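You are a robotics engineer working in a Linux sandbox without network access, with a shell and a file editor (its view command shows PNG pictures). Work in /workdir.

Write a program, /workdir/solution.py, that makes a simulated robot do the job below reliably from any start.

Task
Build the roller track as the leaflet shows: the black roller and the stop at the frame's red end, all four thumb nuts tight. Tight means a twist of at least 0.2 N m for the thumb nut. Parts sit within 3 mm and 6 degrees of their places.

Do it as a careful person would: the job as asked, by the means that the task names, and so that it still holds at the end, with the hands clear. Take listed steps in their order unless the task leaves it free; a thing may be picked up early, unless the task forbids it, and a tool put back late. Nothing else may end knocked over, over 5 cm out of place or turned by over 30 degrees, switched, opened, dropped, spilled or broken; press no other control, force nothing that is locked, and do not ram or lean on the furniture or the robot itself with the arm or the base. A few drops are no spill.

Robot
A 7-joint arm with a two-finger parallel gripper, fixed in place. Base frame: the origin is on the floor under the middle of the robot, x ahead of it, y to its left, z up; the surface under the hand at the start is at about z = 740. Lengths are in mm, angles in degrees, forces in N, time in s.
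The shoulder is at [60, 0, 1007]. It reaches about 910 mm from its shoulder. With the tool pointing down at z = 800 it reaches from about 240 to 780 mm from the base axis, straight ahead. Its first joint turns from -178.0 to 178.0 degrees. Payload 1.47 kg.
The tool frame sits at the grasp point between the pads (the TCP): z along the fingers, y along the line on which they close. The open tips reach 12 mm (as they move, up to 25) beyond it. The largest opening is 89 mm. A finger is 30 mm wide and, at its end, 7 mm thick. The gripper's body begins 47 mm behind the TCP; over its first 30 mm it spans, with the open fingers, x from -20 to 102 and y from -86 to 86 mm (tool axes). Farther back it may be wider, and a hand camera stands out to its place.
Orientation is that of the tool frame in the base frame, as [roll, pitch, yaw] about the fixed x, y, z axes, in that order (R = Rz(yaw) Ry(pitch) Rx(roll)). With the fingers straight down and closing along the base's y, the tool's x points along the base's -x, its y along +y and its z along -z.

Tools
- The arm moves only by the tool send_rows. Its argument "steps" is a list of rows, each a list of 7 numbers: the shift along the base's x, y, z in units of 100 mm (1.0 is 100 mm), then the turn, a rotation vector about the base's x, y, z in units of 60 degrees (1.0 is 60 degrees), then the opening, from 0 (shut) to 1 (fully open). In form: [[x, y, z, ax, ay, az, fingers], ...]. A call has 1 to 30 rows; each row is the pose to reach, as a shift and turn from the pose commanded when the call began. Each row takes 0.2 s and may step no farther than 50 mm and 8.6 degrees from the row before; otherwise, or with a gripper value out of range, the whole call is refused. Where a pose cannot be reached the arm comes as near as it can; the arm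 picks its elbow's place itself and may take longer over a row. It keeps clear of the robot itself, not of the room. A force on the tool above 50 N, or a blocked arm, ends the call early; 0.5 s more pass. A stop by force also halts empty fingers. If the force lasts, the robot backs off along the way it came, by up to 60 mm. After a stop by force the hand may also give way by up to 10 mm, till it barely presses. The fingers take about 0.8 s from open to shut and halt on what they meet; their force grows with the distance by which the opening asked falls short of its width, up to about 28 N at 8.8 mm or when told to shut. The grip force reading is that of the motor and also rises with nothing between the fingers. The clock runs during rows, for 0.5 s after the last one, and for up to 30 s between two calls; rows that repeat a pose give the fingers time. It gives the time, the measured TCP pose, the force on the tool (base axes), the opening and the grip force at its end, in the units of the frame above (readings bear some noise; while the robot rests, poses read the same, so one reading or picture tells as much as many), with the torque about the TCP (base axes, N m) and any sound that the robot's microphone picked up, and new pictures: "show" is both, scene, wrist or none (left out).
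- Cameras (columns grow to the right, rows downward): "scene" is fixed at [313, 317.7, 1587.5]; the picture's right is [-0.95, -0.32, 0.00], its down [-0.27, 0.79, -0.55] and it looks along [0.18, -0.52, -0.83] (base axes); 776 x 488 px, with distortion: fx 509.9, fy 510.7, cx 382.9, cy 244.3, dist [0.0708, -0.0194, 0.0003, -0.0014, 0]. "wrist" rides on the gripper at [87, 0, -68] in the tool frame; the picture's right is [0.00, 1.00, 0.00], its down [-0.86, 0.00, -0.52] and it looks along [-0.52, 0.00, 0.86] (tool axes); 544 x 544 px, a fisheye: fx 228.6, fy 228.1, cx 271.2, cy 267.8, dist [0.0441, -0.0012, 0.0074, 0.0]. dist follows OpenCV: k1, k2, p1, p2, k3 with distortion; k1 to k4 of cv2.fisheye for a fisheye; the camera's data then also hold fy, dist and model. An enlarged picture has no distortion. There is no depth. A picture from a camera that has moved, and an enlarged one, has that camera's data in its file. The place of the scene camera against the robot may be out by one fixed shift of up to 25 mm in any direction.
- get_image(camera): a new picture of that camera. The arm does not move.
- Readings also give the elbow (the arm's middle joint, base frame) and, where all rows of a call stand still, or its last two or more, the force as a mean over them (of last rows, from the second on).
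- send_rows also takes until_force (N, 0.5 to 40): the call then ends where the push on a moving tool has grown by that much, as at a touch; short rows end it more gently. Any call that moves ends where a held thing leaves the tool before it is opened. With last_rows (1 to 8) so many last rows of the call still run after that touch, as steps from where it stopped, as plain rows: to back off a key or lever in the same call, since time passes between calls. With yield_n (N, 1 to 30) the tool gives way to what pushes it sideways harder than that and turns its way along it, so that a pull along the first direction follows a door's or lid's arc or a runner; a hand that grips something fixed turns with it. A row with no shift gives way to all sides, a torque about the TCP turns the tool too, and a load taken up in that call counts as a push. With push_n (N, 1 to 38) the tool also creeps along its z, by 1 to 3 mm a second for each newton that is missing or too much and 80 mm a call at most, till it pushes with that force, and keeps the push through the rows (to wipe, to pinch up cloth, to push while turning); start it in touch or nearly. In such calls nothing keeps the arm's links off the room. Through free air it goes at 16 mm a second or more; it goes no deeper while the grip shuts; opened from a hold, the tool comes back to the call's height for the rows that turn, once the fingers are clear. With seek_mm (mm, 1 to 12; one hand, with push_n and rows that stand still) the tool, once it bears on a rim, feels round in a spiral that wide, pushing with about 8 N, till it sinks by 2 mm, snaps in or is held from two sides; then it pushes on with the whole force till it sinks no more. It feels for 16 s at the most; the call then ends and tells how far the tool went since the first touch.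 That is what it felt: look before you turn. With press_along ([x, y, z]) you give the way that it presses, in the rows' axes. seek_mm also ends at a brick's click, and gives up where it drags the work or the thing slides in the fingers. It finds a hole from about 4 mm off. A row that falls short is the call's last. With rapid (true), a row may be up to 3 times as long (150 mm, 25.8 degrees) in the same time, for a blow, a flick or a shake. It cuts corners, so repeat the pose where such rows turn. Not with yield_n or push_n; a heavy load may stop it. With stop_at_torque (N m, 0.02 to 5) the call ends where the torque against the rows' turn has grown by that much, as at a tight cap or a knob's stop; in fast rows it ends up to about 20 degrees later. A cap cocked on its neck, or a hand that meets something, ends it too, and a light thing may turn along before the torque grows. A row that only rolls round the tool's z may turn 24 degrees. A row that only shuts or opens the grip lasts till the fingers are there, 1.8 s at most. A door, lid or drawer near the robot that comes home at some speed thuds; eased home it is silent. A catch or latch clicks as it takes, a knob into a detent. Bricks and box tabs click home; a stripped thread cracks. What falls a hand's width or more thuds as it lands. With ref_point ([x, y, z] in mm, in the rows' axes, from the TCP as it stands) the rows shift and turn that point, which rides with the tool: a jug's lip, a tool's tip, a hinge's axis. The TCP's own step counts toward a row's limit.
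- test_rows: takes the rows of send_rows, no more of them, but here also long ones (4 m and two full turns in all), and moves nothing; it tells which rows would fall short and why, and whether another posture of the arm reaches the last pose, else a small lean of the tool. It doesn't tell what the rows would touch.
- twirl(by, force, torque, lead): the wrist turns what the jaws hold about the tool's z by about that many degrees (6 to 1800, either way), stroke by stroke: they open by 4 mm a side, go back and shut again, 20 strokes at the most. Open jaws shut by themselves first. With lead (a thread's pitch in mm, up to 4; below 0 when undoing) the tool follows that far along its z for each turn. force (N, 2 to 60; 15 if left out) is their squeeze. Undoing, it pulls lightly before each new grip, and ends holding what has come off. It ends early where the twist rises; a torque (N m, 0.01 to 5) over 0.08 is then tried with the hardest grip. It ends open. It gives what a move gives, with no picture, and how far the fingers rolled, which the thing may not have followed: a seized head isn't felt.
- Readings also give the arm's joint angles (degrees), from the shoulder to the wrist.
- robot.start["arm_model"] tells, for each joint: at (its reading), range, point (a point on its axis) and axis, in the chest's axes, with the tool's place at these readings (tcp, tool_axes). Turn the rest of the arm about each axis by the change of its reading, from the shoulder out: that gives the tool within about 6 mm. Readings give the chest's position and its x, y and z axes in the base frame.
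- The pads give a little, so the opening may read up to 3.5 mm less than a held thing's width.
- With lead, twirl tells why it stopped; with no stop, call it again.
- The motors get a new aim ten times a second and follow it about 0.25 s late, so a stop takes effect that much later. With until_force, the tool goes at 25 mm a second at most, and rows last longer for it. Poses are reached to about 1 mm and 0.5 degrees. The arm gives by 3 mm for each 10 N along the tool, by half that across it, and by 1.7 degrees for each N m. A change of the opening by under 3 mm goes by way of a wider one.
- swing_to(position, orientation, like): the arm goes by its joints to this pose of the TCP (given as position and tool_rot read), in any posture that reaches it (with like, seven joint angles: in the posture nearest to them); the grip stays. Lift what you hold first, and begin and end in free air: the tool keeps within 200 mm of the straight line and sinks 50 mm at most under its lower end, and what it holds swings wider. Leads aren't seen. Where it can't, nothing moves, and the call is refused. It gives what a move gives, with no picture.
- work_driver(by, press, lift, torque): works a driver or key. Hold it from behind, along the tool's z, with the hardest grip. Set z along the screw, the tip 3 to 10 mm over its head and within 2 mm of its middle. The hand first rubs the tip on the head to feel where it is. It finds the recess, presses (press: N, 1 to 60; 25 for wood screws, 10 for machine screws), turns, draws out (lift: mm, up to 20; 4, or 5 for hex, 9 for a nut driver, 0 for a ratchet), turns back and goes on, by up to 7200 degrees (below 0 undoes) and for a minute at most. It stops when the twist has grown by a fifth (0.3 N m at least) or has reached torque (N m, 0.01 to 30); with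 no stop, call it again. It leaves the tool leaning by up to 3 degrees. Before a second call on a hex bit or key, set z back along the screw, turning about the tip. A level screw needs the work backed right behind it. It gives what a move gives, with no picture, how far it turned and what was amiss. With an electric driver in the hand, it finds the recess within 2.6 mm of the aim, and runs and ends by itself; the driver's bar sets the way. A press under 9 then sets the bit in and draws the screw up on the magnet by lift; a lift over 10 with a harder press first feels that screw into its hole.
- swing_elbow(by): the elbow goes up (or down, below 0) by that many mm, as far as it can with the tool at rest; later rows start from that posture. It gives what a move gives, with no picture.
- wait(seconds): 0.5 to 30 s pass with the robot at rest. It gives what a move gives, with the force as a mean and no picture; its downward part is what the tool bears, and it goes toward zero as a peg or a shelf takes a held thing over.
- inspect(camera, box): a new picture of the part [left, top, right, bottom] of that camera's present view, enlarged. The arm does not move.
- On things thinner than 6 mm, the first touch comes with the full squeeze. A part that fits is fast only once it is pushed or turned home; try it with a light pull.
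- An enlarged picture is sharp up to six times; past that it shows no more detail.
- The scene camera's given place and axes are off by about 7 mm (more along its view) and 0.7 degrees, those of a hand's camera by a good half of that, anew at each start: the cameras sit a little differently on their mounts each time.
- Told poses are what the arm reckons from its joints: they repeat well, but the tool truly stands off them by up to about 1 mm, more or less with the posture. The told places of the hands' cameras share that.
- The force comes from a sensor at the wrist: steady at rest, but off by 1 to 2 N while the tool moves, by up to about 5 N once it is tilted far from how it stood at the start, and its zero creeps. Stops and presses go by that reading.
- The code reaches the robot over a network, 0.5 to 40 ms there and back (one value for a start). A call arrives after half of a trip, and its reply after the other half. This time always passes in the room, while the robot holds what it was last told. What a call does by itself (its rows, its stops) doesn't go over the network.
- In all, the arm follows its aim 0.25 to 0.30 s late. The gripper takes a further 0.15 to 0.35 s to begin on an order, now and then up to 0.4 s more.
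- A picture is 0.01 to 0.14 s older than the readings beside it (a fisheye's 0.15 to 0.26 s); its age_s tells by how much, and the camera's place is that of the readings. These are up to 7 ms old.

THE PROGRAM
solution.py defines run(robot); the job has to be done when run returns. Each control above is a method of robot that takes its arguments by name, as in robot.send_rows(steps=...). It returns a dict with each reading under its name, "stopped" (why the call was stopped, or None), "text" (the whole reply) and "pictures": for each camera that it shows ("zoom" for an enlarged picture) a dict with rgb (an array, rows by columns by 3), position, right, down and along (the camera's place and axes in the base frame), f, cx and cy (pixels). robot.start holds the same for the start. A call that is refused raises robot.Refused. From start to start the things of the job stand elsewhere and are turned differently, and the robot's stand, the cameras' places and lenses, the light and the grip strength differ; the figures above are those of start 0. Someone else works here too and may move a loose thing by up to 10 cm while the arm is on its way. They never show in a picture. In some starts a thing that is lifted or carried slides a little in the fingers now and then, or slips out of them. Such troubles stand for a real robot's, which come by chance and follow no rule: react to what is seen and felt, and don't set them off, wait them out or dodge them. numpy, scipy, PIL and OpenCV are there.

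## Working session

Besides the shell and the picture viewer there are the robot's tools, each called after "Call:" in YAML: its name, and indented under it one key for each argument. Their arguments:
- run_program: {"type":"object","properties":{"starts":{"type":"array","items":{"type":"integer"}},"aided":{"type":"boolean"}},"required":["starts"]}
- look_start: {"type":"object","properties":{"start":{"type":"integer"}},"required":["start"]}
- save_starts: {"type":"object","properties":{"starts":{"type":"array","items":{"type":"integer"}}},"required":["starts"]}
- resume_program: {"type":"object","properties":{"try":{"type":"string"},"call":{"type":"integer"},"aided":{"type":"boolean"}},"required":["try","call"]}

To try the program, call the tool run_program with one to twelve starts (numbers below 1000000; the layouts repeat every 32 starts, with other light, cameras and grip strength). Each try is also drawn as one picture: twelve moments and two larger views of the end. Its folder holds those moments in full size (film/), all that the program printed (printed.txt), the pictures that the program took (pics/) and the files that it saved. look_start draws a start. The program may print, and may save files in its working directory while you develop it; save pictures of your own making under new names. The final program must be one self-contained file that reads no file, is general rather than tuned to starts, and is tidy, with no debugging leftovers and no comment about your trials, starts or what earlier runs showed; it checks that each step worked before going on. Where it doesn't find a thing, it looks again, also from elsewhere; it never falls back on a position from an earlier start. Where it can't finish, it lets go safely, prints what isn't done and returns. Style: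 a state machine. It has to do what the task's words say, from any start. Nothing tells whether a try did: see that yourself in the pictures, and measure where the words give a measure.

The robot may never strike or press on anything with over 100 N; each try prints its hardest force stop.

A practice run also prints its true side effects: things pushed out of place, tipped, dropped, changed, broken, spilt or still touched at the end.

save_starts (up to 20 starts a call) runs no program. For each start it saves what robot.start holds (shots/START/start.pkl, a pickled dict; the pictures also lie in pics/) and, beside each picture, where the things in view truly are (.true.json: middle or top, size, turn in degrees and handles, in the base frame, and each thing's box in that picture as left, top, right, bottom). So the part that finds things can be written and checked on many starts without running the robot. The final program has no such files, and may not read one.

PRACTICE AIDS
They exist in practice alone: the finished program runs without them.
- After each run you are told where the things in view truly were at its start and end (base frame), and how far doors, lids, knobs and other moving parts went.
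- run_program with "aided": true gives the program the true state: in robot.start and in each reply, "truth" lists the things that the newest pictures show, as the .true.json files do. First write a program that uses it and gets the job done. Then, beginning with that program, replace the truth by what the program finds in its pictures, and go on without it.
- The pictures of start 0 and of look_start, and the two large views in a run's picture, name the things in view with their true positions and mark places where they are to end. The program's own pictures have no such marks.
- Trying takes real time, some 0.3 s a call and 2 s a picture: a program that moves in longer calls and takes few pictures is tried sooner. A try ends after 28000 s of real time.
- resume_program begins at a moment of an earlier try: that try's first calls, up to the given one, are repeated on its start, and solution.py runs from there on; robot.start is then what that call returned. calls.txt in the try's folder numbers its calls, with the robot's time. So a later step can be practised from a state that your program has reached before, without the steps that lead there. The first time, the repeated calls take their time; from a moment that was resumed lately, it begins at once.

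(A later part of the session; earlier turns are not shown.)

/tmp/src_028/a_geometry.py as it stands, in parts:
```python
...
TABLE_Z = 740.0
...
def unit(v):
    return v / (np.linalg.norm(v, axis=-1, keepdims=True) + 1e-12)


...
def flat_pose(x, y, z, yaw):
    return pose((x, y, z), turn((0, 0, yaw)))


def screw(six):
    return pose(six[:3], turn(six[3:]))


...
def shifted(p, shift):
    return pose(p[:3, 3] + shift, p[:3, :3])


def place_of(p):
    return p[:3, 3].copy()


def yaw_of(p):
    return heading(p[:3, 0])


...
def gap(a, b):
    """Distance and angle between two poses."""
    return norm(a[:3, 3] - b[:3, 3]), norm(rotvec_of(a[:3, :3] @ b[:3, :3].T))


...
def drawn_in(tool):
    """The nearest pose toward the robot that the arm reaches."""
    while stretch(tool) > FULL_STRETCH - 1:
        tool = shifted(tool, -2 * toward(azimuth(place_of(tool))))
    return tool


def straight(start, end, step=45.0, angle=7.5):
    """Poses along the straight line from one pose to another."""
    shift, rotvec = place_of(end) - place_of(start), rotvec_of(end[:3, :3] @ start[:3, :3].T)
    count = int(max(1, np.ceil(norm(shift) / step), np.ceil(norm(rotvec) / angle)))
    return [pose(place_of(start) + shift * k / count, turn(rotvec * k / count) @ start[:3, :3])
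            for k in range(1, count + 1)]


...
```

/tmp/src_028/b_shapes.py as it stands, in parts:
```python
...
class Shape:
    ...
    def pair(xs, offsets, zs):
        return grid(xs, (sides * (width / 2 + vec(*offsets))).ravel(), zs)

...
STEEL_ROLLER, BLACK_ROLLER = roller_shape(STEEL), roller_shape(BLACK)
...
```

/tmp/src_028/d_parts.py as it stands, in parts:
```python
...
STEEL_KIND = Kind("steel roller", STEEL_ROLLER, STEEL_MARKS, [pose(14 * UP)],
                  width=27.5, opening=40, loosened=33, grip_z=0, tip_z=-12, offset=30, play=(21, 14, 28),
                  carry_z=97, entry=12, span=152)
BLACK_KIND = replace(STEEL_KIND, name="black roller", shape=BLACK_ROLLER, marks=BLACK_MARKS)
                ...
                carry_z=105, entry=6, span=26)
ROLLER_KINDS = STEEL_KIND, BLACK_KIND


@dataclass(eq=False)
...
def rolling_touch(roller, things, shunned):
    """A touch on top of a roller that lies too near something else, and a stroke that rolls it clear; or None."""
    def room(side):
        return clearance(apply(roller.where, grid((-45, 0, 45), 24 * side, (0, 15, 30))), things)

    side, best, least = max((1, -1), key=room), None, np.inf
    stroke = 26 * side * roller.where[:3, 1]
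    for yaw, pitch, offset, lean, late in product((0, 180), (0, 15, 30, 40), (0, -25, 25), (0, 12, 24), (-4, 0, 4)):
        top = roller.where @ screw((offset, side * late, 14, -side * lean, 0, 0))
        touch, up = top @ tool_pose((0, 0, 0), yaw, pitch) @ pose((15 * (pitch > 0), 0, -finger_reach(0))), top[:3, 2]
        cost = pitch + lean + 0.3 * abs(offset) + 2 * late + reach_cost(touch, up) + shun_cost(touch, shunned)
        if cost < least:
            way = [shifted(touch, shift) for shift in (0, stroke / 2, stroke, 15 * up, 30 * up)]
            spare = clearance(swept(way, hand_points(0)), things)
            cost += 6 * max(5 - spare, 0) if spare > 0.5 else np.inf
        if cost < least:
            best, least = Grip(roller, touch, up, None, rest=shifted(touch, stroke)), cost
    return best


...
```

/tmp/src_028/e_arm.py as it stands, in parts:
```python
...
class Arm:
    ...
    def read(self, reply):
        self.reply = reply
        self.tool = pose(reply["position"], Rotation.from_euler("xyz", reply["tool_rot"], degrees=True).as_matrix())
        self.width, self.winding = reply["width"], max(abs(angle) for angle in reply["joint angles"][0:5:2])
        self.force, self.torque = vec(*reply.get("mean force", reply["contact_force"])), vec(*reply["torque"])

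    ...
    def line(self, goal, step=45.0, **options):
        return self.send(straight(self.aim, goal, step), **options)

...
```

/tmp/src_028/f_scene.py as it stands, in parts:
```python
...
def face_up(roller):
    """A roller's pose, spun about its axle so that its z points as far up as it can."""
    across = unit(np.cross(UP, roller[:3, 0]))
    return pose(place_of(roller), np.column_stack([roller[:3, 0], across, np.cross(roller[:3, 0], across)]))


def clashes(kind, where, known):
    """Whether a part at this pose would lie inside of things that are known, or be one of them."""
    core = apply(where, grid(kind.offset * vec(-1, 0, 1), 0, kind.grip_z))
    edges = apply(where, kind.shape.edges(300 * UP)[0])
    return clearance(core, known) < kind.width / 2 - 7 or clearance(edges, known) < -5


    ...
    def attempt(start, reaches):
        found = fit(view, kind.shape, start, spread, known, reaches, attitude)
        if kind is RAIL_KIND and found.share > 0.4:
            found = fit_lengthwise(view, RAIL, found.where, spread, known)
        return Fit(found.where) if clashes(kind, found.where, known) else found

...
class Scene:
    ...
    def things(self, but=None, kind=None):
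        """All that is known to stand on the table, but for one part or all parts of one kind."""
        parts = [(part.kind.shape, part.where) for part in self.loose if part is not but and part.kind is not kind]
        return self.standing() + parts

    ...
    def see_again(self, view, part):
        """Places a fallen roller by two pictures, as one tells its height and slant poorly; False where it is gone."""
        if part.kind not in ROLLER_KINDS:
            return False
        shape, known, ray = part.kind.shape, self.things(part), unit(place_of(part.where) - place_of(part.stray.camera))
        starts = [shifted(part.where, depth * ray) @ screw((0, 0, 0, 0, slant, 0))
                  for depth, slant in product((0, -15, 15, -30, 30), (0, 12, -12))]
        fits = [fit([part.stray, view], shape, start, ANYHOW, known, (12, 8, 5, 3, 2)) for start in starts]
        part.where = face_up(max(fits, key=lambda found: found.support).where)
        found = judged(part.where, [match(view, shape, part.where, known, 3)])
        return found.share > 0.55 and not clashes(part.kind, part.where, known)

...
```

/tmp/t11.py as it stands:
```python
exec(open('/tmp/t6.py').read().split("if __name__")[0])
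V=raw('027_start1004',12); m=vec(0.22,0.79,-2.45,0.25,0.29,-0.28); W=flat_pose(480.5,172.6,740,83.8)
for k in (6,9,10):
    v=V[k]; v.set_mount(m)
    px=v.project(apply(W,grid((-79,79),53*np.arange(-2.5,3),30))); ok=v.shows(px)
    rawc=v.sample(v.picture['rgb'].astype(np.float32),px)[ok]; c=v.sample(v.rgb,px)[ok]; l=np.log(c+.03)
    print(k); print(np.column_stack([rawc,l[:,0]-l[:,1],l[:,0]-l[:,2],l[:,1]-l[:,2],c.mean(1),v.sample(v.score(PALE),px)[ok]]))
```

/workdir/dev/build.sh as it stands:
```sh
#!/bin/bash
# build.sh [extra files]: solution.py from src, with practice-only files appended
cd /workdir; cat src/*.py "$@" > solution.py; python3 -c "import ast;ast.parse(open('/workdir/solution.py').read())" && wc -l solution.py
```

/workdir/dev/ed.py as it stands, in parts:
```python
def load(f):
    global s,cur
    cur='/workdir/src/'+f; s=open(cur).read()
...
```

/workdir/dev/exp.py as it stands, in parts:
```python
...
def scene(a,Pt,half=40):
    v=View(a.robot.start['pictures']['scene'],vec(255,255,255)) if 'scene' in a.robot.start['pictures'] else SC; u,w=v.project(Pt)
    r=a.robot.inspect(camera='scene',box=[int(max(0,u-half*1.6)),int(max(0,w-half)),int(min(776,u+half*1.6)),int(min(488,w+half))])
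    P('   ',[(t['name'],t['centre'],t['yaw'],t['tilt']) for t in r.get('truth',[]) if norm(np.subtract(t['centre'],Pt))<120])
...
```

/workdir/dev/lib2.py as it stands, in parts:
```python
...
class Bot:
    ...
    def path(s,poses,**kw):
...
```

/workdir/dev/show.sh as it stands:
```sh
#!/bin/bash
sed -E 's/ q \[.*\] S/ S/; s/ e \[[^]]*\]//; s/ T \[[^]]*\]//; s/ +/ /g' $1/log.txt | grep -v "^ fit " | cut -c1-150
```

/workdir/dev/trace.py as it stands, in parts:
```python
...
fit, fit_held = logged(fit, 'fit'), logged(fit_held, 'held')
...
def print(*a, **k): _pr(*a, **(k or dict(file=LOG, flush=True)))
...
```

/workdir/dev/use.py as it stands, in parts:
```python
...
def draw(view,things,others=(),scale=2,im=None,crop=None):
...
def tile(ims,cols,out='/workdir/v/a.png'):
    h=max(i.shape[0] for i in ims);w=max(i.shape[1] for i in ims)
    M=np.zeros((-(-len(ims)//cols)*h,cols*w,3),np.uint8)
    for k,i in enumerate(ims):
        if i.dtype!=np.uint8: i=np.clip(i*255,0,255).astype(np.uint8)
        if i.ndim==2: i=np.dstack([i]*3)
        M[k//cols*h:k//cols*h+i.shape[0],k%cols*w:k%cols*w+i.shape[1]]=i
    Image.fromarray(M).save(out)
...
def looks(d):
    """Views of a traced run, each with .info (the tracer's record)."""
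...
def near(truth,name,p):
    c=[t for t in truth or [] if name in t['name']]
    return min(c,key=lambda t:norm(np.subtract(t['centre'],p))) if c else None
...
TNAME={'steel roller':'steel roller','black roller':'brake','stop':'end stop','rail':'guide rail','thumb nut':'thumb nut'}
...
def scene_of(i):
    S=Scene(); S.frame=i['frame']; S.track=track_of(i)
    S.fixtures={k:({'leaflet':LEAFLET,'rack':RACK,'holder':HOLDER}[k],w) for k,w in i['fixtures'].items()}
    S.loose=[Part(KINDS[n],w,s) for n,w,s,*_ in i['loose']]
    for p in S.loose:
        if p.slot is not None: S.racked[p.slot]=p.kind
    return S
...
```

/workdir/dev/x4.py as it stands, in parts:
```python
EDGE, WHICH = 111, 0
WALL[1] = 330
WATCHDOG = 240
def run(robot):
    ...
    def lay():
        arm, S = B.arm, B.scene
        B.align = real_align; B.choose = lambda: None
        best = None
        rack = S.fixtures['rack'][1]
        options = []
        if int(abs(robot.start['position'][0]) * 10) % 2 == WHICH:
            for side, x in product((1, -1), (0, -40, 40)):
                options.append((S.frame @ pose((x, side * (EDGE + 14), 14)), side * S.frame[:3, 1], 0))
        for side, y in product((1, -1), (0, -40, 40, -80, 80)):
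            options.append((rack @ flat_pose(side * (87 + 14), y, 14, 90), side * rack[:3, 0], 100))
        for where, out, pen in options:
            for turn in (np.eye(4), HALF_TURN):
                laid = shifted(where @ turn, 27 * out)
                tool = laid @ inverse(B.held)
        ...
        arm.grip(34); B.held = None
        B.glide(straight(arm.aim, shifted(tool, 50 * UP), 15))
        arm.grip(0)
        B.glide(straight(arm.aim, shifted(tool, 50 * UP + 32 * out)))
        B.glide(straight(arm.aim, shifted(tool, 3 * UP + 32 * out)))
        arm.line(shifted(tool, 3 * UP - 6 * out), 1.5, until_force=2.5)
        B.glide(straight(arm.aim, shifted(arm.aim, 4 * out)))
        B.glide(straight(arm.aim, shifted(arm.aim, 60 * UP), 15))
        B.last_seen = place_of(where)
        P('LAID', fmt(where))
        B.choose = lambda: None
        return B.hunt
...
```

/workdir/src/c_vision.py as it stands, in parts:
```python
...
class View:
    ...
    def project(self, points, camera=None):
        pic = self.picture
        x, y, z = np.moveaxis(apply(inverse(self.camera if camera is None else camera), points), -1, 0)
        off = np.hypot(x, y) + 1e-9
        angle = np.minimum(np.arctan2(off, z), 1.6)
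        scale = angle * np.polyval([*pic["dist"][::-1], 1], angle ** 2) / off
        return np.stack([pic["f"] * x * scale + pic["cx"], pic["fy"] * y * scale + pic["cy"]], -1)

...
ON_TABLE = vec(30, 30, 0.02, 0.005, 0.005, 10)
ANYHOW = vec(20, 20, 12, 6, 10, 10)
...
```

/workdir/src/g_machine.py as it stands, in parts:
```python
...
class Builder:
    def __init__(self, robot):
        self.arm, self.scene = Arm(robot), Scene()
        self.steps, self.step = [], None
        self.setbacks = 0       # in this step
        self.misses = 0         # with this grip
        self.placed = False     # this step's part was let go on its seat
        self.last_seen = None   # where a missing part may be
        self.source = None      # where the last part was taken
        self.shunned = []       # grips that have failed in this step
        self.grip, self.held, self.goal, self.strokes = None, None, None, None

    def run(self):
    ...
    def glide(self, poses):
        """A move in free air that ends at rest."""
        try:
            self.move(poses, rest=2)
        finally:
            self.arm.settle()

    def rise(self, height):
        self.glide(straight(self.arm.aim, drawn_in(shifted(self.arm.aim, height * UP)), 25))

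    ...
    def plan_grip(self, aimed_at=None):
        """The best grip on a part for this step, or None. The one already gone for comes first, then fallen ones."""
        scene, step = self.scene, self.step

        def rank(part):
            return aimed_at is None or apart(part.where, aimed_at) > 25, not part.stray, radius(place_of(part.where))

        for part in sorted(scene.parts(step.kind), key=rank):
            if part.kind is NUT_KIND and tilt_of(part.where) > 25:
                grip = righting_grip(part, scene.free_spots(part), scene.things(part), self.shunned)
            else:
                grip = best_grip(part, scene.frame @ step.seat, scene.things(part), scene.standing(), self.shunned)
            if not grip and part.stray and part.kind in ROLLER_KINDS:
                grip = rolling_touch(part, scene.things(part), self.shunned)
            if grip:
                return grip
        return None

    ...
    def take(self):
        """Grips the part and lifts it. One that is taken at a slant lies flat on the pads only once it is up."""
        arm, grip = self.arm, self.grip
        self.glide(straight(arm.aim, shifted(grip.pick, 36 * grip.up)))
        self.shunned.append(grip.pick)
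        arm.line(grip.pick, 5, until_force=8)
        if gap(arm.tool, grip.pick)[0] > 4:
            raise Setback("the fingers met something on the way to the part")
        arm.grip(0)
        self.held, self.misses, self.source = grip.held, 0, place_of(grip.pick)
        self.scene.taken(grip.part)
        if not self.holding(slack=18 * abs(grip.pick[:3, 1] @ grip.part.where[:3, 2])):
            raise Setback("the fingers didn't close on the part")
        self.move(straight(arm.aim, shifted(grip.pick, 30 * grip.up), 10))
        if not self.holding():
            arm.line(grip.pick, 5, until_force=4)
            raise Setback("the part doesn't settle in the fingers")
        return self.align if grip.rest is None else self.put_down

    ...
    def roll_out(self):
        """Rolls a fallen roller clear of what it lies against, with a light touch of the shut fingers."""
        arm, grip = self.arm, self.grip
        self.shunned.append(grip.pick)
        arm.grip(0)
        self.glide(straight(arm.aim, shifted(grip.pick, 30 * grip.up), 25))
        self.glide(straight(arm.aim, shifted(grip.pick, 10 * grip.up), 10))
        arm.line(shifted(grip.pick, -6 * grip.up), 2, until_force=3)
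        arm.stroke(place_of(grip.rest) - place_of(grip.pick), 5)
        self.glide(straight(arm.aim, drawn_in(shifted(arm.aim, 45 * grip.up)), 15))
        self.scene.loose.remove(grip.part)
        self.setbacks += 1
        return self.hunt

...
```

```bash
cd /workdir; cat dev/ed.py; cp -r src /tmp/src_031; cat > /tmp/e9.py <<'EOF'
def sub(path, old, new):
    s = open(path).read(); assert s.count(old) == 1, (path, old, s.count(old)); open(path, 'w').write(s.replace(old, new))
F, D, G = '/workdir/src/f_scene.py', '/workdir/src/d_parts.py', '/workdir/src/g_machine.py'
sub(F, '''        if part.kind not in ROLLER_KINDS:
            return False
        shape, known, ray = part.kind.shape, self.things(part), unit(place_of(part.where) - place_of(part.stray.camera))
        starts = [shifted(part.where, depth * ray) @ screw((0, 0, 0, 0, slant, 0))
                  for depth, slant in product((0, -15, 15, -30, 30), (0, 12, -12))]
        fits = [fit([part.stray, view], shape, start, ANYHOW, known, (12, 8, 5, 3, 2)) for start in starts]
        part.where = face_up(max(fits, key=lambda found: found.support).where)
''', '''        def attempt(start, spread, weight=1.0):
            found = fit([part.stray, view], shape, start, spread, known, (12, 8, 5, 3, 2))
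            return -np.inf if clashes(part.kind, found.where, known) else weight * found.support, found.where

        if part.kind not in ROLLER_KINDS:
            return False
        shape, known, ray = part.kind.shape, self.things(part), unit(place_of(part.where) - place_of(part.stray.camera))
        lying = place_of(part.where) + (LYING_Z - part.where[2, 3]) / ray[2] * ray
        fits = [attempt(flat_pose(*lying, yaw_of(part.where)), ON_TABLE, 1.15)]
        fits += [attempt(shifted(part.where, depth * ray) @ screw((0, 0, 0, 0, slant, 0)), ANYHOW)
                 for depth, slant in product((0, -15, 15, -30, 30), (0, 12, -12))]
        part.where = face_up(max(fits, key=lambda pair: pair[0])[1])
''')
sub(D, '''ROLLER_KINDS = STEEL_KIND, BLACK_KIND
''', '''ROLLER_KINDS = STEEL_KIND, BLACK_KIND
LYING_Z = TABLE_Z + 14      # the axle of a roller on the table
''')
sub(D, '''for shift in (0, stroke / 2, stroke, 15 * up, 30 * up)]''', '''for shift in (0, stroke / 2, stroke, 1.5 * stroke, 15 * up, 30 * up)]''')
sub(G, '''        self.shunned = []       # grips that have failed in this step
''', '''        self.shunned = []       # grips that have failed in this step
        self.blocked = False    # the fingers found no room beside the last part
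''')
sub(G, '''            if not grip and part.stray and part.kind in ROLLER_KINDS:
                grip = rolling_touch(part, scene.things(part), self.shunned)
''', '''            if part.stray and part.kind in ROLLER_KINDS and (not grip or self.blocked and part.where[2, 3] < LYING_Z + 6):
                grip = rolling_touch(part, scene.things(part), self.shunned) or grip
''')
sub(G, '''        if gap(arm.tool, grip.pick)[0] > 4:
''', '''        self.blocked = gap(arm.tool, grip.pick)[0] > 4
        if self.blocked:
''')
sub(G, '''        """Rolls a fallen roller clear of what it lies against, with a light touch of the shut fingers."""
        arm, grip = self.arm, self.grip
        self.shunned.append(grip.pick)
        arm.grip(0)
        self.glide(straight(arm.aim, shifted(grip.pick, 30 * grip.up), 25))
        self.glide(straight(arm.aim, shifted(grip.pick, 10 * grip.up), 10))
        arm.line(shifted(grip.pick, -6 * grip.up), 2, until_force=3)
        arm.stroke(place_of(grip.rest) - place_of(grip.pick), 5)
        self.glide(straight(arm.aim, drawn_in(shifted(arm.aim, 45 * grip.up)), 15))
        self.scene.loose.remove(grip.part)
        self.setbacks += 1
''', '''        """Rolls a fallen roller clear of what it lies against. It goes half as far as the shut fingers on top of it."""
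        arm, grip = self.arm, self.grip
        stroke = place_of(grip.rest) - place_of(grip.pick)
        self.shunned.append(grip.pick)
        self.scene.loose.remove(grip.part)
        arm.grip(0)
        self.glide(straight(arm.aim, shifted(grip.pick, 30 * grip.up), 25))
        for touch in grip.pick, shifted(grip.pick, stroke / 2):
            self.glide(straight(arm.aim, shifted(touch, 10 * grip.up), 10))
            if not arm.line(shifted(touch, -6 * grip.up), 2, until_force=3):
                arm.stroke(stroke, 5)
            self.glide(straight(arm.aim, drawn_in(shifted(arm.aim, 15 * grip.up)), 5))
        self.rise(30)
        self.blocked, self.setbacks = False, self.setbacks + 1
''')
EOF
python3 /tmp/e9.py; cat > /tmp/t10.py <<'EOF'
exec(open('/workdir/dev/use.py').read())
def fm(w): return '(%.1f %.1f %.1f | %.1f %.1f)' % (*place_of(w), *Rotation.from_matrix(w[:3, :3]).as_euler('xyz', degrees=True)[1:])
runs=sorted(os.path.basename(os.path.dirname(d)) for d in glob.glob('/workdir/runs/0[23]*/looks.pkl'))
for r in runs[int(sys.argv[1])::4]:
    L=pickle.load(open(f'/workdir/runs/{r}/looks.pkl','rb'))
    idx=[b for b,l in enumerate(L) if b and any('roller' in p[0] and len(p)>3 and p[3] for p in l['loose'])]
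    if not idx: continue
    V=looks(r); src=None
    for b in idx:
        if b>=len(V): break
        i=V[b].info; S=scene_of(i)
        if b-1 not in idx: src=b-1
        part=[p for p in S.loose if p.slot is None and p.kind in ROLLER_KINDS][-1]
        if gap(part.where,V[b].camera)[0]>300 or b-src>2: continue
        prior=part.where; part.stray=V[src]
        ok=S.see_again(V[b],part)
        t=near(i['truth'],TNAME[part.kind.name],place_of(part.where))
        print(r,src,b,'prior',fm(prior),'->',ok,fm(part.where),t and (t['centre'],t.get('tilt')),flush=True)
EOF
for k in 0 1 2 3; do (OMP_NUM_THREADS=1 timeout 200 python3 /tmp/t10.py $k > /tmp/t10_$k.txt 2>&1 &) ; done; sleep 45; cat /tmp/t10_?.txt; nproc
```

```text
def load(f):
    global s,cur
    cur='/workdir/src/'+f; s=open(cur).read()
def save(): open(cur,'w').write(s)
def rep(a,b):
    global s
    assert s.count(a)==1,(s.count(a),a)
    s=s.replace(a,b); save()
def between(a,b,new):
    global s
    i=s.index(a); j=s.index(b,i) if b else len(s)
    s=s[:i]+new+s[j:]; save()
021_start19 19 20 prior (227.0 109.6 801.0 | -11.4 56.6) -> False (227.0 109.6 801.0 | 0.6 56.6) ([539.0, 269.0, 781.0], 15)
025_start57 28 29 prior (420.1 548.9 754.0 | -0.0 137.7) -> False (421.8 545.3 754.0 | -0.0 139.4) ([422.0, 543.0, 763.0], 6)
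026_start36 10 11 prior (310.9 -185.0 821.2 | 6.7 97.2) -> False (272.9 -223.3 787.1 | 0.2 90.3) ([433.0, -27.0, 788.0], 19)
026_start36 16 17 prior (541.9 -147.6 788.2 | 7.0 -0.3) -> True (542.1 -147.6 791.2 | 6.7 -0.2) ([545.0, -146.0, 781.0], 15)
026_start36 16 18 prior (500.1 -111.2 769.0 | 1.1 178.2) -> False (551.3 -115.3 816.3 | -32.6 -173.8) ([545.0, -146.0, 781.0], 15)
026_start36 30 31 prior (560.8 -122.0 754.0 | 0.0 8.3) -> True (560.3 -122.3 754.0 | -0.0 8.3) ([562.0, -120.0, 754.0], 74)
021_start12 8 9 prior (495.4 -91.0 805.5 | 0.9 -179.9) -> False (501.7 -83.8 795.8 | -0.5 -178.8) ([535.0, 168.0, 763.0], 15)
024_start31 21 22 prior (408.7 542.6 772.8 | 10.9 115.4) -> True (408.8 542.2 774.5 | 11.9 115.5) ([408.0, 542.0, 773.0], 16)
025_start58 8 9 prior (355.5 19.1 786.5 | -9.3 86.0) -> True (352.1 23.1 779.0 | 3.2 91.2) ([350.0, 23.0, 779.0], 151)
025_start58 8 10 prior (352.1 23.1 779.0 | 3.2 91.2) -> True (350.4 22.0 774.0 | 8.6 92.9) ([350.0, 23.0, 779.0], 151)
025_start58 26 27 prior (492.2 -173.5 804.0 | -0.6 161.3) -> True (491.4 -175.7 808.6 | 3.2 159.4) ([491.0, -176.0, 808.0], 108)
025_start58 26 28 prior (491.4 -175.7 808.6 | 3.2 159.4) -> True (491.4 -175.7 808.4 | 2.9 159.3) ([491.0, -176.0, 808.0], 108)
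021_start27 40 41 prior (566.5 336.6 754.0 | 0.0 42.5) -> True (563.8 334.8 789.6 | 6.6 42.1) ([564.0, 336.0, 793.0], 45)
021_start27 40 42 prior (569.2 318.1 756.0 | 5.2 44.0) -> True (555.3 326.6 780.9 | 6.4 42.1) ([564.0, 336.0, 793.0], 45)
021_start27 46 47 prior (572.4 352.1 810.1 | 9.0 40.0) -> True (566.1 338.1 798.4 | 6.1 42.5) ([564.0, 336.0, 793.0], 45)
021_start27 50 51 prior (559.4 350.7 754.0 | -0.0 39.8) -> True (564.7 339.4 787.9 | 0.3 40.6) ([566.0, 338.0, 781.0], 45)
021_start27 54 55 prior (588.4 348.1 823.2 | 2.9 43.4) -> True (565.6 336.9 783.0 | 0.1 42.9) ([566.0, 338.0, 781.0], 45)
021_start27 54 56 prior (558.8 330.8 754.0 | -0.0 42.7) -> True (565.2 337.6 781.3 | -1.4 42.5) ([566.0, 338.0, 781.0], 45)
021_start27 57 58 prior (567.3 337.1 754.0 | 0.0 42.3) -> True (565.8 336.8 778.5 | -1.5 42.3) ([566.0, 338.0, 781.0], 45)
020_start23 23 24 prior (289.4 216.1 800.7 | 9.7 138.7) -> False (300.8 191.9 787.1 | -2.3 138.7) ([597.0, 322.0, 781.0], 15)
025_start64 11 12 prior (475.3 -108.6 770.7 | -1.9 -2.6) -> True (472.6 -106.1 777.5 | -2.0 -2.9) ([473.0, -103.0, 781.0], 15)
026_start35 26 27 prior (34.8 592.1 754.0 | 0.0 176.7) -> False (34.9 591.2 754.0 | -0.0 176.5) ([37.0, 589.0, 763.0], 15)
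026_start35 38 39 prior (213.0 502.0 770.7 | 14.6 102.9) -> True (212.7 502.3 772.2 | 16.3 102.7) ([212.0, 503.0, 772.0], 99)
2
```

```bash
cd /workdir; sleep 20; cat /tmp/t10_?.txt | grep "^03"; sed 's#/workdir/src/#/tmp/src_031/#' dev/use.py > /tmp/use_old.py; sed 's#/workdir/dev/use.py#/tmp/use_old.py#; s#runs\[int(sys.argv\[1\])::4\]#sys.argv[1:]#' /tmp/t10.py > /tmp/t11.py; python3 /tmp/t11.py 025_start57 026_start35 026_start36 021_start19; dev/show.sh runs/025_start57 | grep -A12 "LOOK 28" | cut -c1-140
```

```text
025_start57 28 29 prior (420.1 548.9 754.0 | -0.0 137.7) -> False (420.6 545.7 753.0 | -9.6 139.9) ([422.0, 543.0, 763.0], 6)
026_start35 26 27 prior (34.8 592.1 754.0 | 0.0 176.7) -> False (33.8 591.2 753.0 | -9.6 178.2) ([37.0, 589.0, 763.0], 15)
026_start35 38 39 prior (213.0 502.0 770.7 | 14.6 102.9) -> True (212.7 502.3 772.2 | 16.3 102.7) ([212.0, 503.0, 772.0], 99)
026_start36 10 11 prior (310.9 -185.0 821.2 | 6.7 97.2) -> False (272.9 -223.3 787.1 | 0.2 90.3) ([433.0, -27.0, 788.0], 19)
026_start36 16 17 prior (541.9 -147.6 788.2 | 7.0 -0.3) -> True (542.1 -147.6 791.2 | 6.7 -0.2) ([545.0, -146.0, 781.0], 15)
026_start36 16 18 prior (500.1 -111.2 769.0 | 1.1 178.2) -> False (551.3 -115.3 816.3 | -32.6 -173.8) ([545.0, -146.0, 781.0], 15)
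026_start36 30 31 prior (560.8 -122.0 754.0 | 0.0 8.3) -> True (559.1 -122.6 753.6 | -2.3 8.3) ([562.0, -120.0, 754.0], 74)
026_start36 30 32 prior (560.8 -122.0 754.0 | 0.0 8.3) -> False (561.3 -122.5 750.0 | 7.5 7.6) ([562.0, -120.0, 754.0], 74)
021_start19 19 20 prior (227.0 109.6 801.0 | -11.4 56.6) -> False (227.0 109.6 801.0 | 0.6 56.6) ([539.0, 269.0, 781.0], 15)
 #109 LOOK 28
 parts 0.3s
 strays 6.1s S(420.1 548.9 754.0 | 0.00 -0.00 137.66)
== approach | steel roller in slot 6 
 #110 t207.6 n21 [420.1 548.5 834.6] [-42.1 0. 0.1] F [0. 0.2 0.1] w 40.0 0.0 S584 
 #111 LOOK 29
 parts 3.1s S(420.6 545.7 753.0 | 0.00 -9.63 139.89)
== take | steel roller in slot 6 
 #112 t216.7 n1 [402. 561. 808.5] [-40. 0.5 0. ] F [-0.2 -0.2 -0.2] w 40.0 0.0 S583 
 #113 t218.8 n8 until_for=8 [398.3 565. 773.6] [-40. 0.5 0. ] F [-0.1 -0.4 0.3] w 40.0 0.0 S583 
 #114 t220.2 n1 [398.1 564.9 773.6] [-40.1 0.5 -0.1] F [-0.3 -0.4 0.4] w 27.6 28.3 S583 
 #115 t221.3 n3 [402.6 561.4 802.8] [-40. 0.4 0. ] F [-0.1 -0.1 -1.3] w 27.6 27.8 S584 
== align | steel roller in slot 6 held (32.7 -0.0 15.1 | 180.00 -10.00 180.00)
```

```bash
cd /workdir; sed -i 's#runs\[int(sys.argv\[1\])::4\]#sys.argv[1:]#' /tmp/t10.py; pkill -f t10.py; timeout 100 python3 /tmp/t10.py 031_start4 031_start2 030_start4; sed -i 's/WATCHDOG = 240/WATCHDOG = 230/' dev/x4.py; python3 - <<'EOF'
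s=open('/workdir/dev/x4.py').read()
s=s.replace("        B.last_seen = place_of(where)\n","        B.last_seen = place_of(where); S.loose = [p for p in S.loose if p.kind is not STEEL_KIND]; S.see_racked = lambda v: None; S.racked = [k and BLACK_KIND for k in S.racked]\n        for s in B.steps[1:6]: s.done = True\n")
s=s.replace("% 2 == WHICH","% 2 == WHICH or robot.start['position'][1] > 0")
open('/workdir/dev/x4.py','w').write(s)
EOF
dev/build.sh dev/trace.py dev/x4.py
```

```text
031_start4 8 9 prior (609.9 94.4 754.0 | -0.0 174.7) -> True (609.0 94.3 754.0 | -0.0 174.7) ([610.0, 98.0, 754.0], 81)
031_start4 8 10 prior (608.9 94.1 754.0 | 0.0 174.6) -> True (610.6 94.0 754.0 | -0.0 174.5) ([610.0, 98.0, 754.0], 81)
031_start4 12 13 prior (610.2 108.2 754.0 | -0.0 175.1) -> True (609.5 109.1 749.1 | -0.1 174.8) ([612.0, 111.0, 754.0], 27)
031_start4 12 14 prior (620.5 94.4 814.3 | -3.8 174.8) -> True (621.3 83.1 782.8 | 2.0 174.4) ([612.0, 111.0, 754.0], 27)
031_start4 16 17 prior (539.1 -214.3 816.6 | 0.5 -0.9) -> False (537.9 -199.7 791.9 | 6.9 0.5) ([574.0, -1.0, 763.0], 15)
031_start2 8 9 prior (553.7 15.2 754.0 | 0.0 3.1) -> False (553.8 15.3 754.0 | 0.0 3.2) ([553.0, 16.0, 754.0], 45)
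031_start2 8 10 prior (553.3 16.8 754.0 | -0.0 3.3) -> True (553.6 15.8 754.0 | -0.0 3.5) ([553.0, 16.0, 754.0], 45)
031_start2 12 13 prior (555.9 3.0 754.0 | 0.0 2.5) -> True (555.0 3.0 754.0 | -0.0 2.8) ([555.0, 3.0, 754.0], 9)
031_start2 12 14 prior (554.6 3.0 754.7 | -2.1 3.0) -> True (554.3 3.1 754.0 | 0.0 3.1) ([555.0, 3.0, 754.0], 9)
030_start4 8 9 prior (340.1 21.2 754.0 | -0.0 83.9) -> True (340.4 22.1 754.0 | -0.0 83.4) ([338.0, 22.0, 754.0], 63)
030_start4 8 10 prior (340.5 22.1 754.4 | -0.5 83.2) -> True (338.1 22.4 754.0 | 0.0 84.7) ([338.0, 22.0, 754.0], 63)
1966 solution.py
```

Call:
run_program:
  starts: [2,3,4]
  aided: true

```text
start 2: the program ran to its end; ended at 162 s after 72 calls; force stops 0; side effects: none; picture: runs/032_start2/film.png
truly, at the start (base frame, mm): track frame middle [498.0, -229.0, 773.0], turned -100.0 degrees; steel roller middle [310.0, 105.0, 763.0], turned 3.0 degrees; steel roller middle [362.0, 108.0, 763.0], turned 3.0 degrees; steel roller middle [468.0, 114.0, 763.0], turned 3.0 degrees; steel roller middle [521.0, 117.0, 763.0], turned 3.0 degrees; steel roller middle [574.0, 120.0, 763.0], turned 3.0 degrees; steel roller middle [627.0, 123.0, 763.0], turned 3.0 degrees; brake roller middle [415.0, 111.0, 763.0], turned 3.0 degrees; end stop middle [556.0, -633.0, 774.0], turned -79.0 degrees; guide rail middle [497.0, -470.0, 750.0], turned 3.0 degrees; guide rail middle [455.0, -536.0, 750.0], turned 0.0 degrees; thumb nut middle [306.0, -184.0, 755.0], turned -146.0 degrees; thumb nut middle [311.0, -366.0, 755.0], turned -48.0 degrees; thumb nut middle [293.0, -294.0, 755.0], turned -165.0 degrees; thumb nut middle [281.0, -433.0, 755.0], turned -87.0 degrees; roller rack middle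 [468.0, 114.0, 755.0], turned 3.0 degrees
truly, at the end (base frame, mm): track frame middle [498.0, -229.0, 773.0], turned -100.0 degrees; steel roller middle [309.0, 105.0, 763.0], turned 3.0 degrees; steel roller middle [362.0, 108.0, 763.0], turned 3.0 degrees; steel roller middle [556.0, -7.0, 754.0], turned -87.0 degrees; steel roller middle [521.0, 118.0, 763.0], turned 3.0 degrees; steel roller middle [574.0, 121.0, 763.0], turned 3.0 degrees; steel roller middle [526.0, -75.0, 781.0], turned -100.0 degrees; brake roller middle [415.0, 111.0, 763.0], turned 3.0 degrees; end stop middle [556.0, -633.0, 774.0], turned -79.0 degrees; guide rail middle [497.0, -470.0, 750.0], turned 3.0 degrees; guide rail middle [455.0, -536.0, 750.0], turned 0.0 degrees; thumb nut middle [306.0, -184.0, 755.0], turned -146.0 degrees; thumb nut middle [311.0, -366.0, 755.0], turned -48.0 degrees; thumb nut middle [293.0, -294.0, 755.0], turned -165.0 degrees; thumb nut middle [281.0, -433.0, 755.0], turned -87.0 degrees; roller rack middle [467.0, 114.0, 755.0], turned 3.0 degrees
done 6

start 3: the program ran to its end; ended at 242 s after 79 calls; force stops 0; side effects: none; picture: runs/032_start3/film.png
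truly, at the start (base frame, mm): track frame middle [384.0, 507.0, 773.0], turned -179.0 degrees; steel roller middle [23.0, 325.0, 763.0], turned 87.0 degrees; steel roller middle [26.0, 378.0, 763.0], turned 87.0 degrees; steel roller middle [31.0, 484.0, 763.0], turned 87.0 degrees; steel roller middle [34.0, 537.0, 763.0], turned 87.0 degrees; steel roller middle [36.0, 590.0, 763.0], turned 87.0 degrees; steel roller middle [39.0, 643.0, 763.0], turned 87.0 degrees; brake roller middle [28.0, 431.0, 763.0], turned 87.0 degrees; end stop middle [761.0, 528.0, 774.0], turned 7.0 degrees; guide rail middle [605.0, 428.0, 750.0], turned 88.0 degrees; guide rail middle [687.0, 487.0, 750.0], turned 90.0 degrees; thumb nut middle [314.0, 306.0, 755.0], turned -173.0 degrees; thumb nut middle [405.0, 329.0, 755.0], turned -36.0 degrees; thumb nut middle [506.0, 354.0, 755.0], turned -174.0 degrees; thumb nut middle [458.0, 338.0, 755.0], turned -91.0 degrees; roller rack middle [31.0, 483.0, 755.0], turned 87.0 degrees
truly, at the end (base frame, mm): track frame middle [384.0, 507.0, 773.0], turned -179.0 degrees; steel roller middle [352.0, 357.0, 754.0], turned -89.0 degrees; steel roller middle [26.0, 378.0, 763.0], turned 87.0 degrees; steel roller middle [31.0, 484.0, 763.0], turned 87.0 degrees; steel roller middle [34.0, 537.0, 763.0], turned 87.0 degrees; steel roller middle [36.0, 590.0, 763.0], turned 87.0 degrees; steel roller middle [39.0, 643.0, 763.0], turned 87.0 degrees; brake roller middle [28.0, 431.0, 763.0], turned 87.0 degrees; end stop middle [761.0, 528.0, 774.0], turned 7.0 degrees; guide rail middle [605.0, 428.0, 750.0], turned 88.0 degrees; guide rail middle [687.0, 487.0, 750.0], turned 90.0 degrees; thumb nut middle [314.0, 306.0, 755.0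], turned -173.0 degrees; thumb nut middle [405.0, 329.0, 755.0], turned -36.0 degrees; thumb nut middle [506.0, 354.0, 755.0], turned -174.0 degrees; thumb nut middle [458.0, 338.0, 755.0], turned -91.0 degrees; roller rack middle [31.0, 483.0, 755.0], turned 87.0 degrees
 picture = self.robot.get_image(camera="wrist")["pictures"]["wrist"]
              ~~~~~~~~~~~~~~~~~~~~^^^^^^^^^^^^^^^^
  File "solution.py", line 1852, in call
    if s.last and s.last.get('time', 0) - s.start.get('time', 0) > WATCHDOG: raise RuntimeError('watchdog')
                                                                             ^^^^^^^^^^^^^^^^^^^^^^^^^^^^^^
RuntimeError: watchdog

done 5

start 4: the program ran to its end; ended at 164 s after 70 calls; force stops 0; side effects: none; picture: runs/032_start4/film.png
truly, at the start (base frame, mm): track frame middle [542.0, -302.0, 773.0], turned -91.0 degrees; steel roller middle [363.0, 20.0, 763.0], turned -5.0 degrees; steel roller middle [416.0, 15.0, 763.0], turned -5.0 degrees; steel roller middle [521.0, 5.0, 763.0], turned -5.0 degrees; steel roller middle [574.0, 0.0, 763.0], turned -5.0 degrees; steel roller middle [627.0, -5.0, 763.0], turned -5.0 degrees; steel roller middle [680.0, -10.0, 763.0], turned -5.0 degrees; brake roller middle [469.0, 10.0, 763.0], turned -5.0 degrees; end stop middle [482.0, -729.0, 774.0], turned -62.0 degrees; guide rail middle [456.0, -565.0, 750.0], turned 3.0 degrees; guide rail middle [455.0, -635.0, 750.0], turned 1.0 degrees; thumb nut middle [352.0, -200.0, 755.0], turned 146.0 degrees; thumb nut middle [312.0, -280.0, 755.0], turned -20.0 degrees; thumb nut middle [382.0, -336.0, 755.0], turned 102.0 degrees; thumb nut middle [366.0, -454.0, 755.0], turned 63.0 degrees
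truly, at the end (base frame, mm): track frame middle [542.0, -302.0, 773.0], turned -91.0 degrees; steel roller middle [546.0, -146.0, 781.0], turned -91.0 degrees; steel roller middle [416.0, 14.0, 763.0], turned -6.0 degrees; steel roller middle [521.0, 4.0, 763.0], turned -6.0 degrees; steel roller middle [574.0, -1.0, 763.0], turned -6.0 degrees; steel roller middle [627.0, -6.0, 763.0], turned -6.0 degrees; steel roller middle [680.0, -11.0, 763.0], turned -6.0 degrees; brake roller middle [469.0, 9.0, 763.0], turned -6.0 degrees; end stop middle [482.0, -729.0, 774.0], turned -62.0 degrees; guide rail middle [456.0, -565.0, 750.0], turned 3.0 degrees; guide rail middle [455.0, -635.0, 750.0], turned 1.0 degrees; thumb nut middle [352.0, -200.0, 755.0], turned 146.0 degrees; thumb nut middle [312.0, -280.0, 755.0], turned -20.0 degrees; thumb nut middle [382.0, -336.0, 755.0], turned 102.0 degrees; thumb nut middle [366.0, -454.0, 755.0], turned 63.0 degrees; roller rack middle [521.0, 4.0, 755.0], turned -6.0 degrees
done 6
```

```bash
cd /workdir; for s in 2 3 4; do echo "=== $s"; dev/show.sh runs/032_start$s | grep -v "^opt" | awk '/LAID/{p=1} p' | grep -v "n[0-9]* \[" | grep -v "^Setback" | head -62 | cut -c1-130; done
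```

```text
=== 2
LAID (552.4 17.5 754.0 | 0.00 0.00 -176.83)
== hunt | steel roller in slot 1 
 #35 LOOK 8
 parts 0.3s
 strays 5.6s S(556.6 18.6 754.0 | 0.00 0.00 3.35)
 #37 LOOK 9
 parts 3.4s S(556.5 18.4 754.0 | 0.00 0.00 3.78)
== approach | steel roller in slot 1 
 #39 LOOK 10
 parts 3.2s S(553.0 16.6 754.0 | 0.00 -0.00 4.13)
== roll_out | steel roller in slot 1 
 #43 t101.7 n8 until_for=3 [553.1 20.9 791.9] [ 4.1 -0. 0.2] F [-0.7 -0.3 0.7] w 0.0 22.9 S419 STOP stopped in row 8: the force on
 #44 t105.8 n17 push_n=5 [555. -6.1 790.3] [4. 0.1 0.2] F [-1. -0.8 3.4] w 0.0 22.8 S420 
 #47 t110.8 n8 until_for=3 [553.1 8. 791.8] [ 4.1 -0.1 -0.5] F [-0.2 -0.2 0.3] w 0.0 22.4 S419 STOP stopped in row 8: the force on
 #48 t115.0 n17 push_n=5 [556.2 -18.5 790.5] [4.1 0.2 0.1] F [-0.3 -0.5 2.7] w 0.0 22.6 S421 
== hunt | steel roller in slot 1 
 #52 LOOK 11
 parts 0.3s
 strays 5.1s S(628.6 123.9 754.0 | 0.00 0.00 94.21)
 #54 LOOK 12
 parts 3.0s S(625.7 122.8 760.2 | -0.00 2.40 93.72)
== approach | steel roller in slot 1 
 #56 LOOK 13
 parts 3.0s S(627.1 122.0 758.3 | -0.00 4.07 92.81)
== take | steel roller in slot 1 
 #58 t144.6 n8 until_for=8 [626.9 121.3 772.2] [92.8 1.2 -0.1] F [-0.2 -0.3 -0.2] w 40.0 0.1 S503 
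== align | steel roller in slot 1 held (-1.2 0.0 14.1 | 180.00 -5.00 0.00)
 #62 LOOK 14
 held STEEL_ROLLER q0.93 s74 (525.3 -76.2 812.1 | -0.20 -3.48 -9.84) moved (1.6 -0.2 5.2 | -0.00 -3.48 0.06) 0.1s
 #64 LOOK 15
 held STEEL_ROLLER q0.95 s73 (525.0 -74.3 807.3 | -0.10 -0.23 -9.98) moved (1.6 -0.1 5.7 | -0.00 -3.43 0.03) 0.1s
== insert | steel roller in slot 1 held (-2.3 0.1 8.5 | 180.00 -1.57 -0.03)
 #66 t156.7 n13 yield_n=2 until_for=6.5 [523. -74.3 789.7] [-10. 1.3 -0.1] F [ 0.2 -0.3 0. ] w 27.6 28.1 S388 STOP stopped in row 
== release | steel roller in slot 1 held (-2.3 0.1 8.5 | 180.00 -1.57 -0.03)
== check | steel roller in slot 1 
 #70 LOOK 16
 #72 LOOK 17
END 161.9
=== 3
LAID (350.5 382.5 754.0 | 0.00 0.00 -178.84)
== hunt | steel roller in slot 1 
 #35 LOOK 8
 parts 0.2s
 strays 6.3s S(354.2 383.9 754.0 | 0.00 0.00 -0.56)
 #37 LOOK 9
 parts 3.4s S(351.8 383.8 754.0 | -0.00 0.00 -0.68)
== approach | steel roller in slot 1 
 #39 LOOK 10
 parts 3.1s S(352.3 384.4 754.0 | -0.00 0.00 -0.75)
== roll_out | steel roller in slot 1 
 #43 t104.5 n8 until_for=3 [353.1 376.1 791.3] [-0.6 -0.1 12. ] F [ 0. -0.3 0.7] w 0.0 22.5 S363 STOP stopped in row 8: the force 
 #44 t108.6 n17 push_n=5 [352.9 350.5 787.5] [-0.7 -0.2 12.1] F [ 0.5 -1. 4.2] w 0.0 22.4 S344 
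 #47 t113.8 n9 until_for=3 [351.7 362.4 791.5] [-0.9 0.1 12.2] F [0. 0.2 0.2] w 0.0 22.6 S350 STOP stopped in row 9: the force on 
 #48 t117.9 n17 push_n=5 [351.4 337.6 786.8] [-0.8 0.1 11.8] F [-0.3 -0.3 3.1] w 0.0 22.6 S333 
== hunt | steel roller in slot 1 
 #52 LOOK 11
 parts 0.1s
 strays 6.3s
 #54 LOOK 12
 parts 0.1s
 strays 6.2s
 #56 LOOK 13
 parts 0.2s
 strays 2.4s
 #58 LOOK 14
 parts 0.2s
 strays 1.5s
 #60 LOOK 15
 parts 0.2s
 strays 4.7s
 #62 LOOK 16
 parts 0.1s
 strays 5.9s S(352.8 355.4 754.0 | 0.00 0.00 -178.94)
 #64 LOOK 17
 parts 3.2s S(352.7 355.0 754.0 | 0.00 0.00 -179.45)
== approach | steel roller in slot 1 
 #66 LOOK 18
 parts 3.1s
 strays 5.5s
!! SETBACK no part is in sight that the hand can take
== recover | steel roller in slot 1 
== hunt | steel roller in slot 1 
 #70 LOOK 19
 parts 0.1s
 strays 6.4s
 #72 LOOK 20
 parts 0.2s
 strays 4.6s S(294.4 496.8 814.0 | 0.00 -1.44 90.41)
 #74 LOOK 21
 parts 2.6s
 strays 3.0s S(337.4 286.1 798.2 | -0.00 11.02 -9.73)
 #76 LOOK 22
 parts 2.2s
 strays 6.3s S(351.0 356.3 754.0 | 0.00 0.00 179.92)
 #78 LOOK 23
 parts 3.2s
 strays 5.4s
Traceback (most recent call last):
 File "solution.py", line 1964, in run
 try: B.run()
 ~~~~~^^
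=== 4
LAID (609.1 96.9 754.0 | 0.00 0.00 174.40)
== hunt | steel roller in slot 1 
 #35 LOOK 8
 parts 0.3s
 strays 5.8s S(613.1 93.2 754.0 | 0.00 -0.00 174.30)
 #37 LOOK 9
 parts 3.4s S(613.0 92.9 754.0 | 0.00 -0.00 174.29)
== approach | steel roller in slot 1 
 #39 LOOK 10
 parts 3.3s S(610.4 93.1 754.0 | 0.00 -0.00 174.41)
== roll_out | steel roller in slot 1 
 #43 t106.3 n8 until_for=3 [610.3 93.6 792.1] [-5.7 0.1 -0. ] F [0. 0.2 0.3] w 0.0 22.5 S483 STOP stopped in row 8: the force on t
 #44 t110.4 n17 push_n=5 [613.9 119.7 790.7] [-5.6 0.3 0. ] F [1. 0.8 3.2] w 0.0 22.7 S490 
 #47 t115.4 n9 until_for=3 [611.9 106.3 791.9] [-5.2 -0. 0. ] F [0. 0. 0.6] w 0.0 22.2 S487 STOP stopped in row 8: the force on th
 #48 t119.6 n17 push_n=5 [615.1 132.8 790.8] [-5.2 0.3 -0. ] F [1.5 0.4 3.6] w 0.0 22.8 S494 
== hunt | steel roller in slot 1 
 #52 LOOK 11
 parts 0.3s
 strays 5.7s S(610.2 120.4 754.0 | 0.00 -0.00 175.19)
 #54 LOOK 12
 parts 3.3s S(609.9 120.0 754.0 | 0.00 -0.00 174.49)
== approach | steel roller in slot 1 
 #56 LOOK 13
 parts 3.4s S(613.1 120.8 754.0 | 0.00 -0.00 175.07)
== take | steel roller in slot 1 
 #58 t148.6 n8 until_for=8 [613.6 120.8 766.8] [-5. -0.2 -0. ] F [ 0.6 -0.3 0. ] w 39.9 0.1 S491 
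== align | steel roller in slot 1 held (-0.0 0.0 12.9 | 180.00 0.00 180.00)
 #62 LOOK 14
 held STEEL_ROLLER q0.89 s76 (543.2 -147.1 807.1 | -0.00 0.09 178.57) moved (0.1 0.1 0.0 | -0.00 -0.01 -0.13) 0.1s
== insert | steel roller in slot 1 held (-0.1 -0.1 12.9 | 180.00 -0.01 -179.87)
 #64 t158.5 n13 yield_n=2 until_for=6.5 [ 544.9 -145.7 793.8] [-0.9 -0.1 -0. ] F [ 0.5 -0.2 0.6] w 27.7 27.7 S432 STOP stopped in 
== release | steel roller in slot 1 held (-0.1 -0.1 12.9 | 180.00 -0.01 -179.87)
== check | steel roller in slot 1 
 #68 LOOK 15
 #70 LOOK 16
END 163.9
```

```bash
cd /workdir; cat > /tmp/t12.py <<'EOF'
exec(open('/workdir/dev/use.py').read())
def fm(w): return '(%.1f %.1f %.1f | %.1f %.1f)' % (*place_of(w), *Rotation.from_matrix(w[:3, :3]).as_euler('xyz', degrees=True)[1:])
V=looks('032_start3'); ims=[]
true=flat_pose(352,356,754,1)
for k in (11,17,18,19,22,23):
    S=scene_of(V[k].info); S.loose=[p for p in S.loose if p.kind is not STEEL_KIND]
    f=fit(V[k],STEEL_ROLLER,true,ON_TABLE,S.things(),(6,3,2))
    print(k,fm(f.where),f.share,f.support,clashes(STEEL_KIND,f.where,S.things()), gap(true,V[k].camera)[0])
    im=draw(V[k],[(STEEL_ROLLER,f.where)],S.things(),2)
    c=(V[k].project(place_of(true)[None])[0]*2).astype(int); c=np.clip(c,250,1088-250)
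    ims.append(im[c[1]-250:c[1]+250,c[0]-250:c[0]+250])
tile(ims,3)
EOF
python3 /tmp/t12.py
```

```text
11 (351.4 355.4 754.0 | -0.0 -3.6) 0.4492753623188406 12.0 False 228.41949008457212
17 (352.6 356.1 754.0 | 0.0 -0.7) 0.5571428571428572 23.5 False 222.51779545486775
18 (352.0 355.7 754.0 | 0.0 1.2) 0.36893203883495146 5.5 False 167.84754957053605
19 (352.9 354.7 754.0 | -0.0 0.6) 0.5652173913043478 24.0 False 222.73413903274863
22 (351.9 355.6 754.0 | -0.0 1.0) 0.8813559322033898 48.5 False 233.55162310896995
23 (353.9 356.1 754.0 | 0.0 -4.2) 0.3709677419354839 3.5 False 220.36099138122472
```

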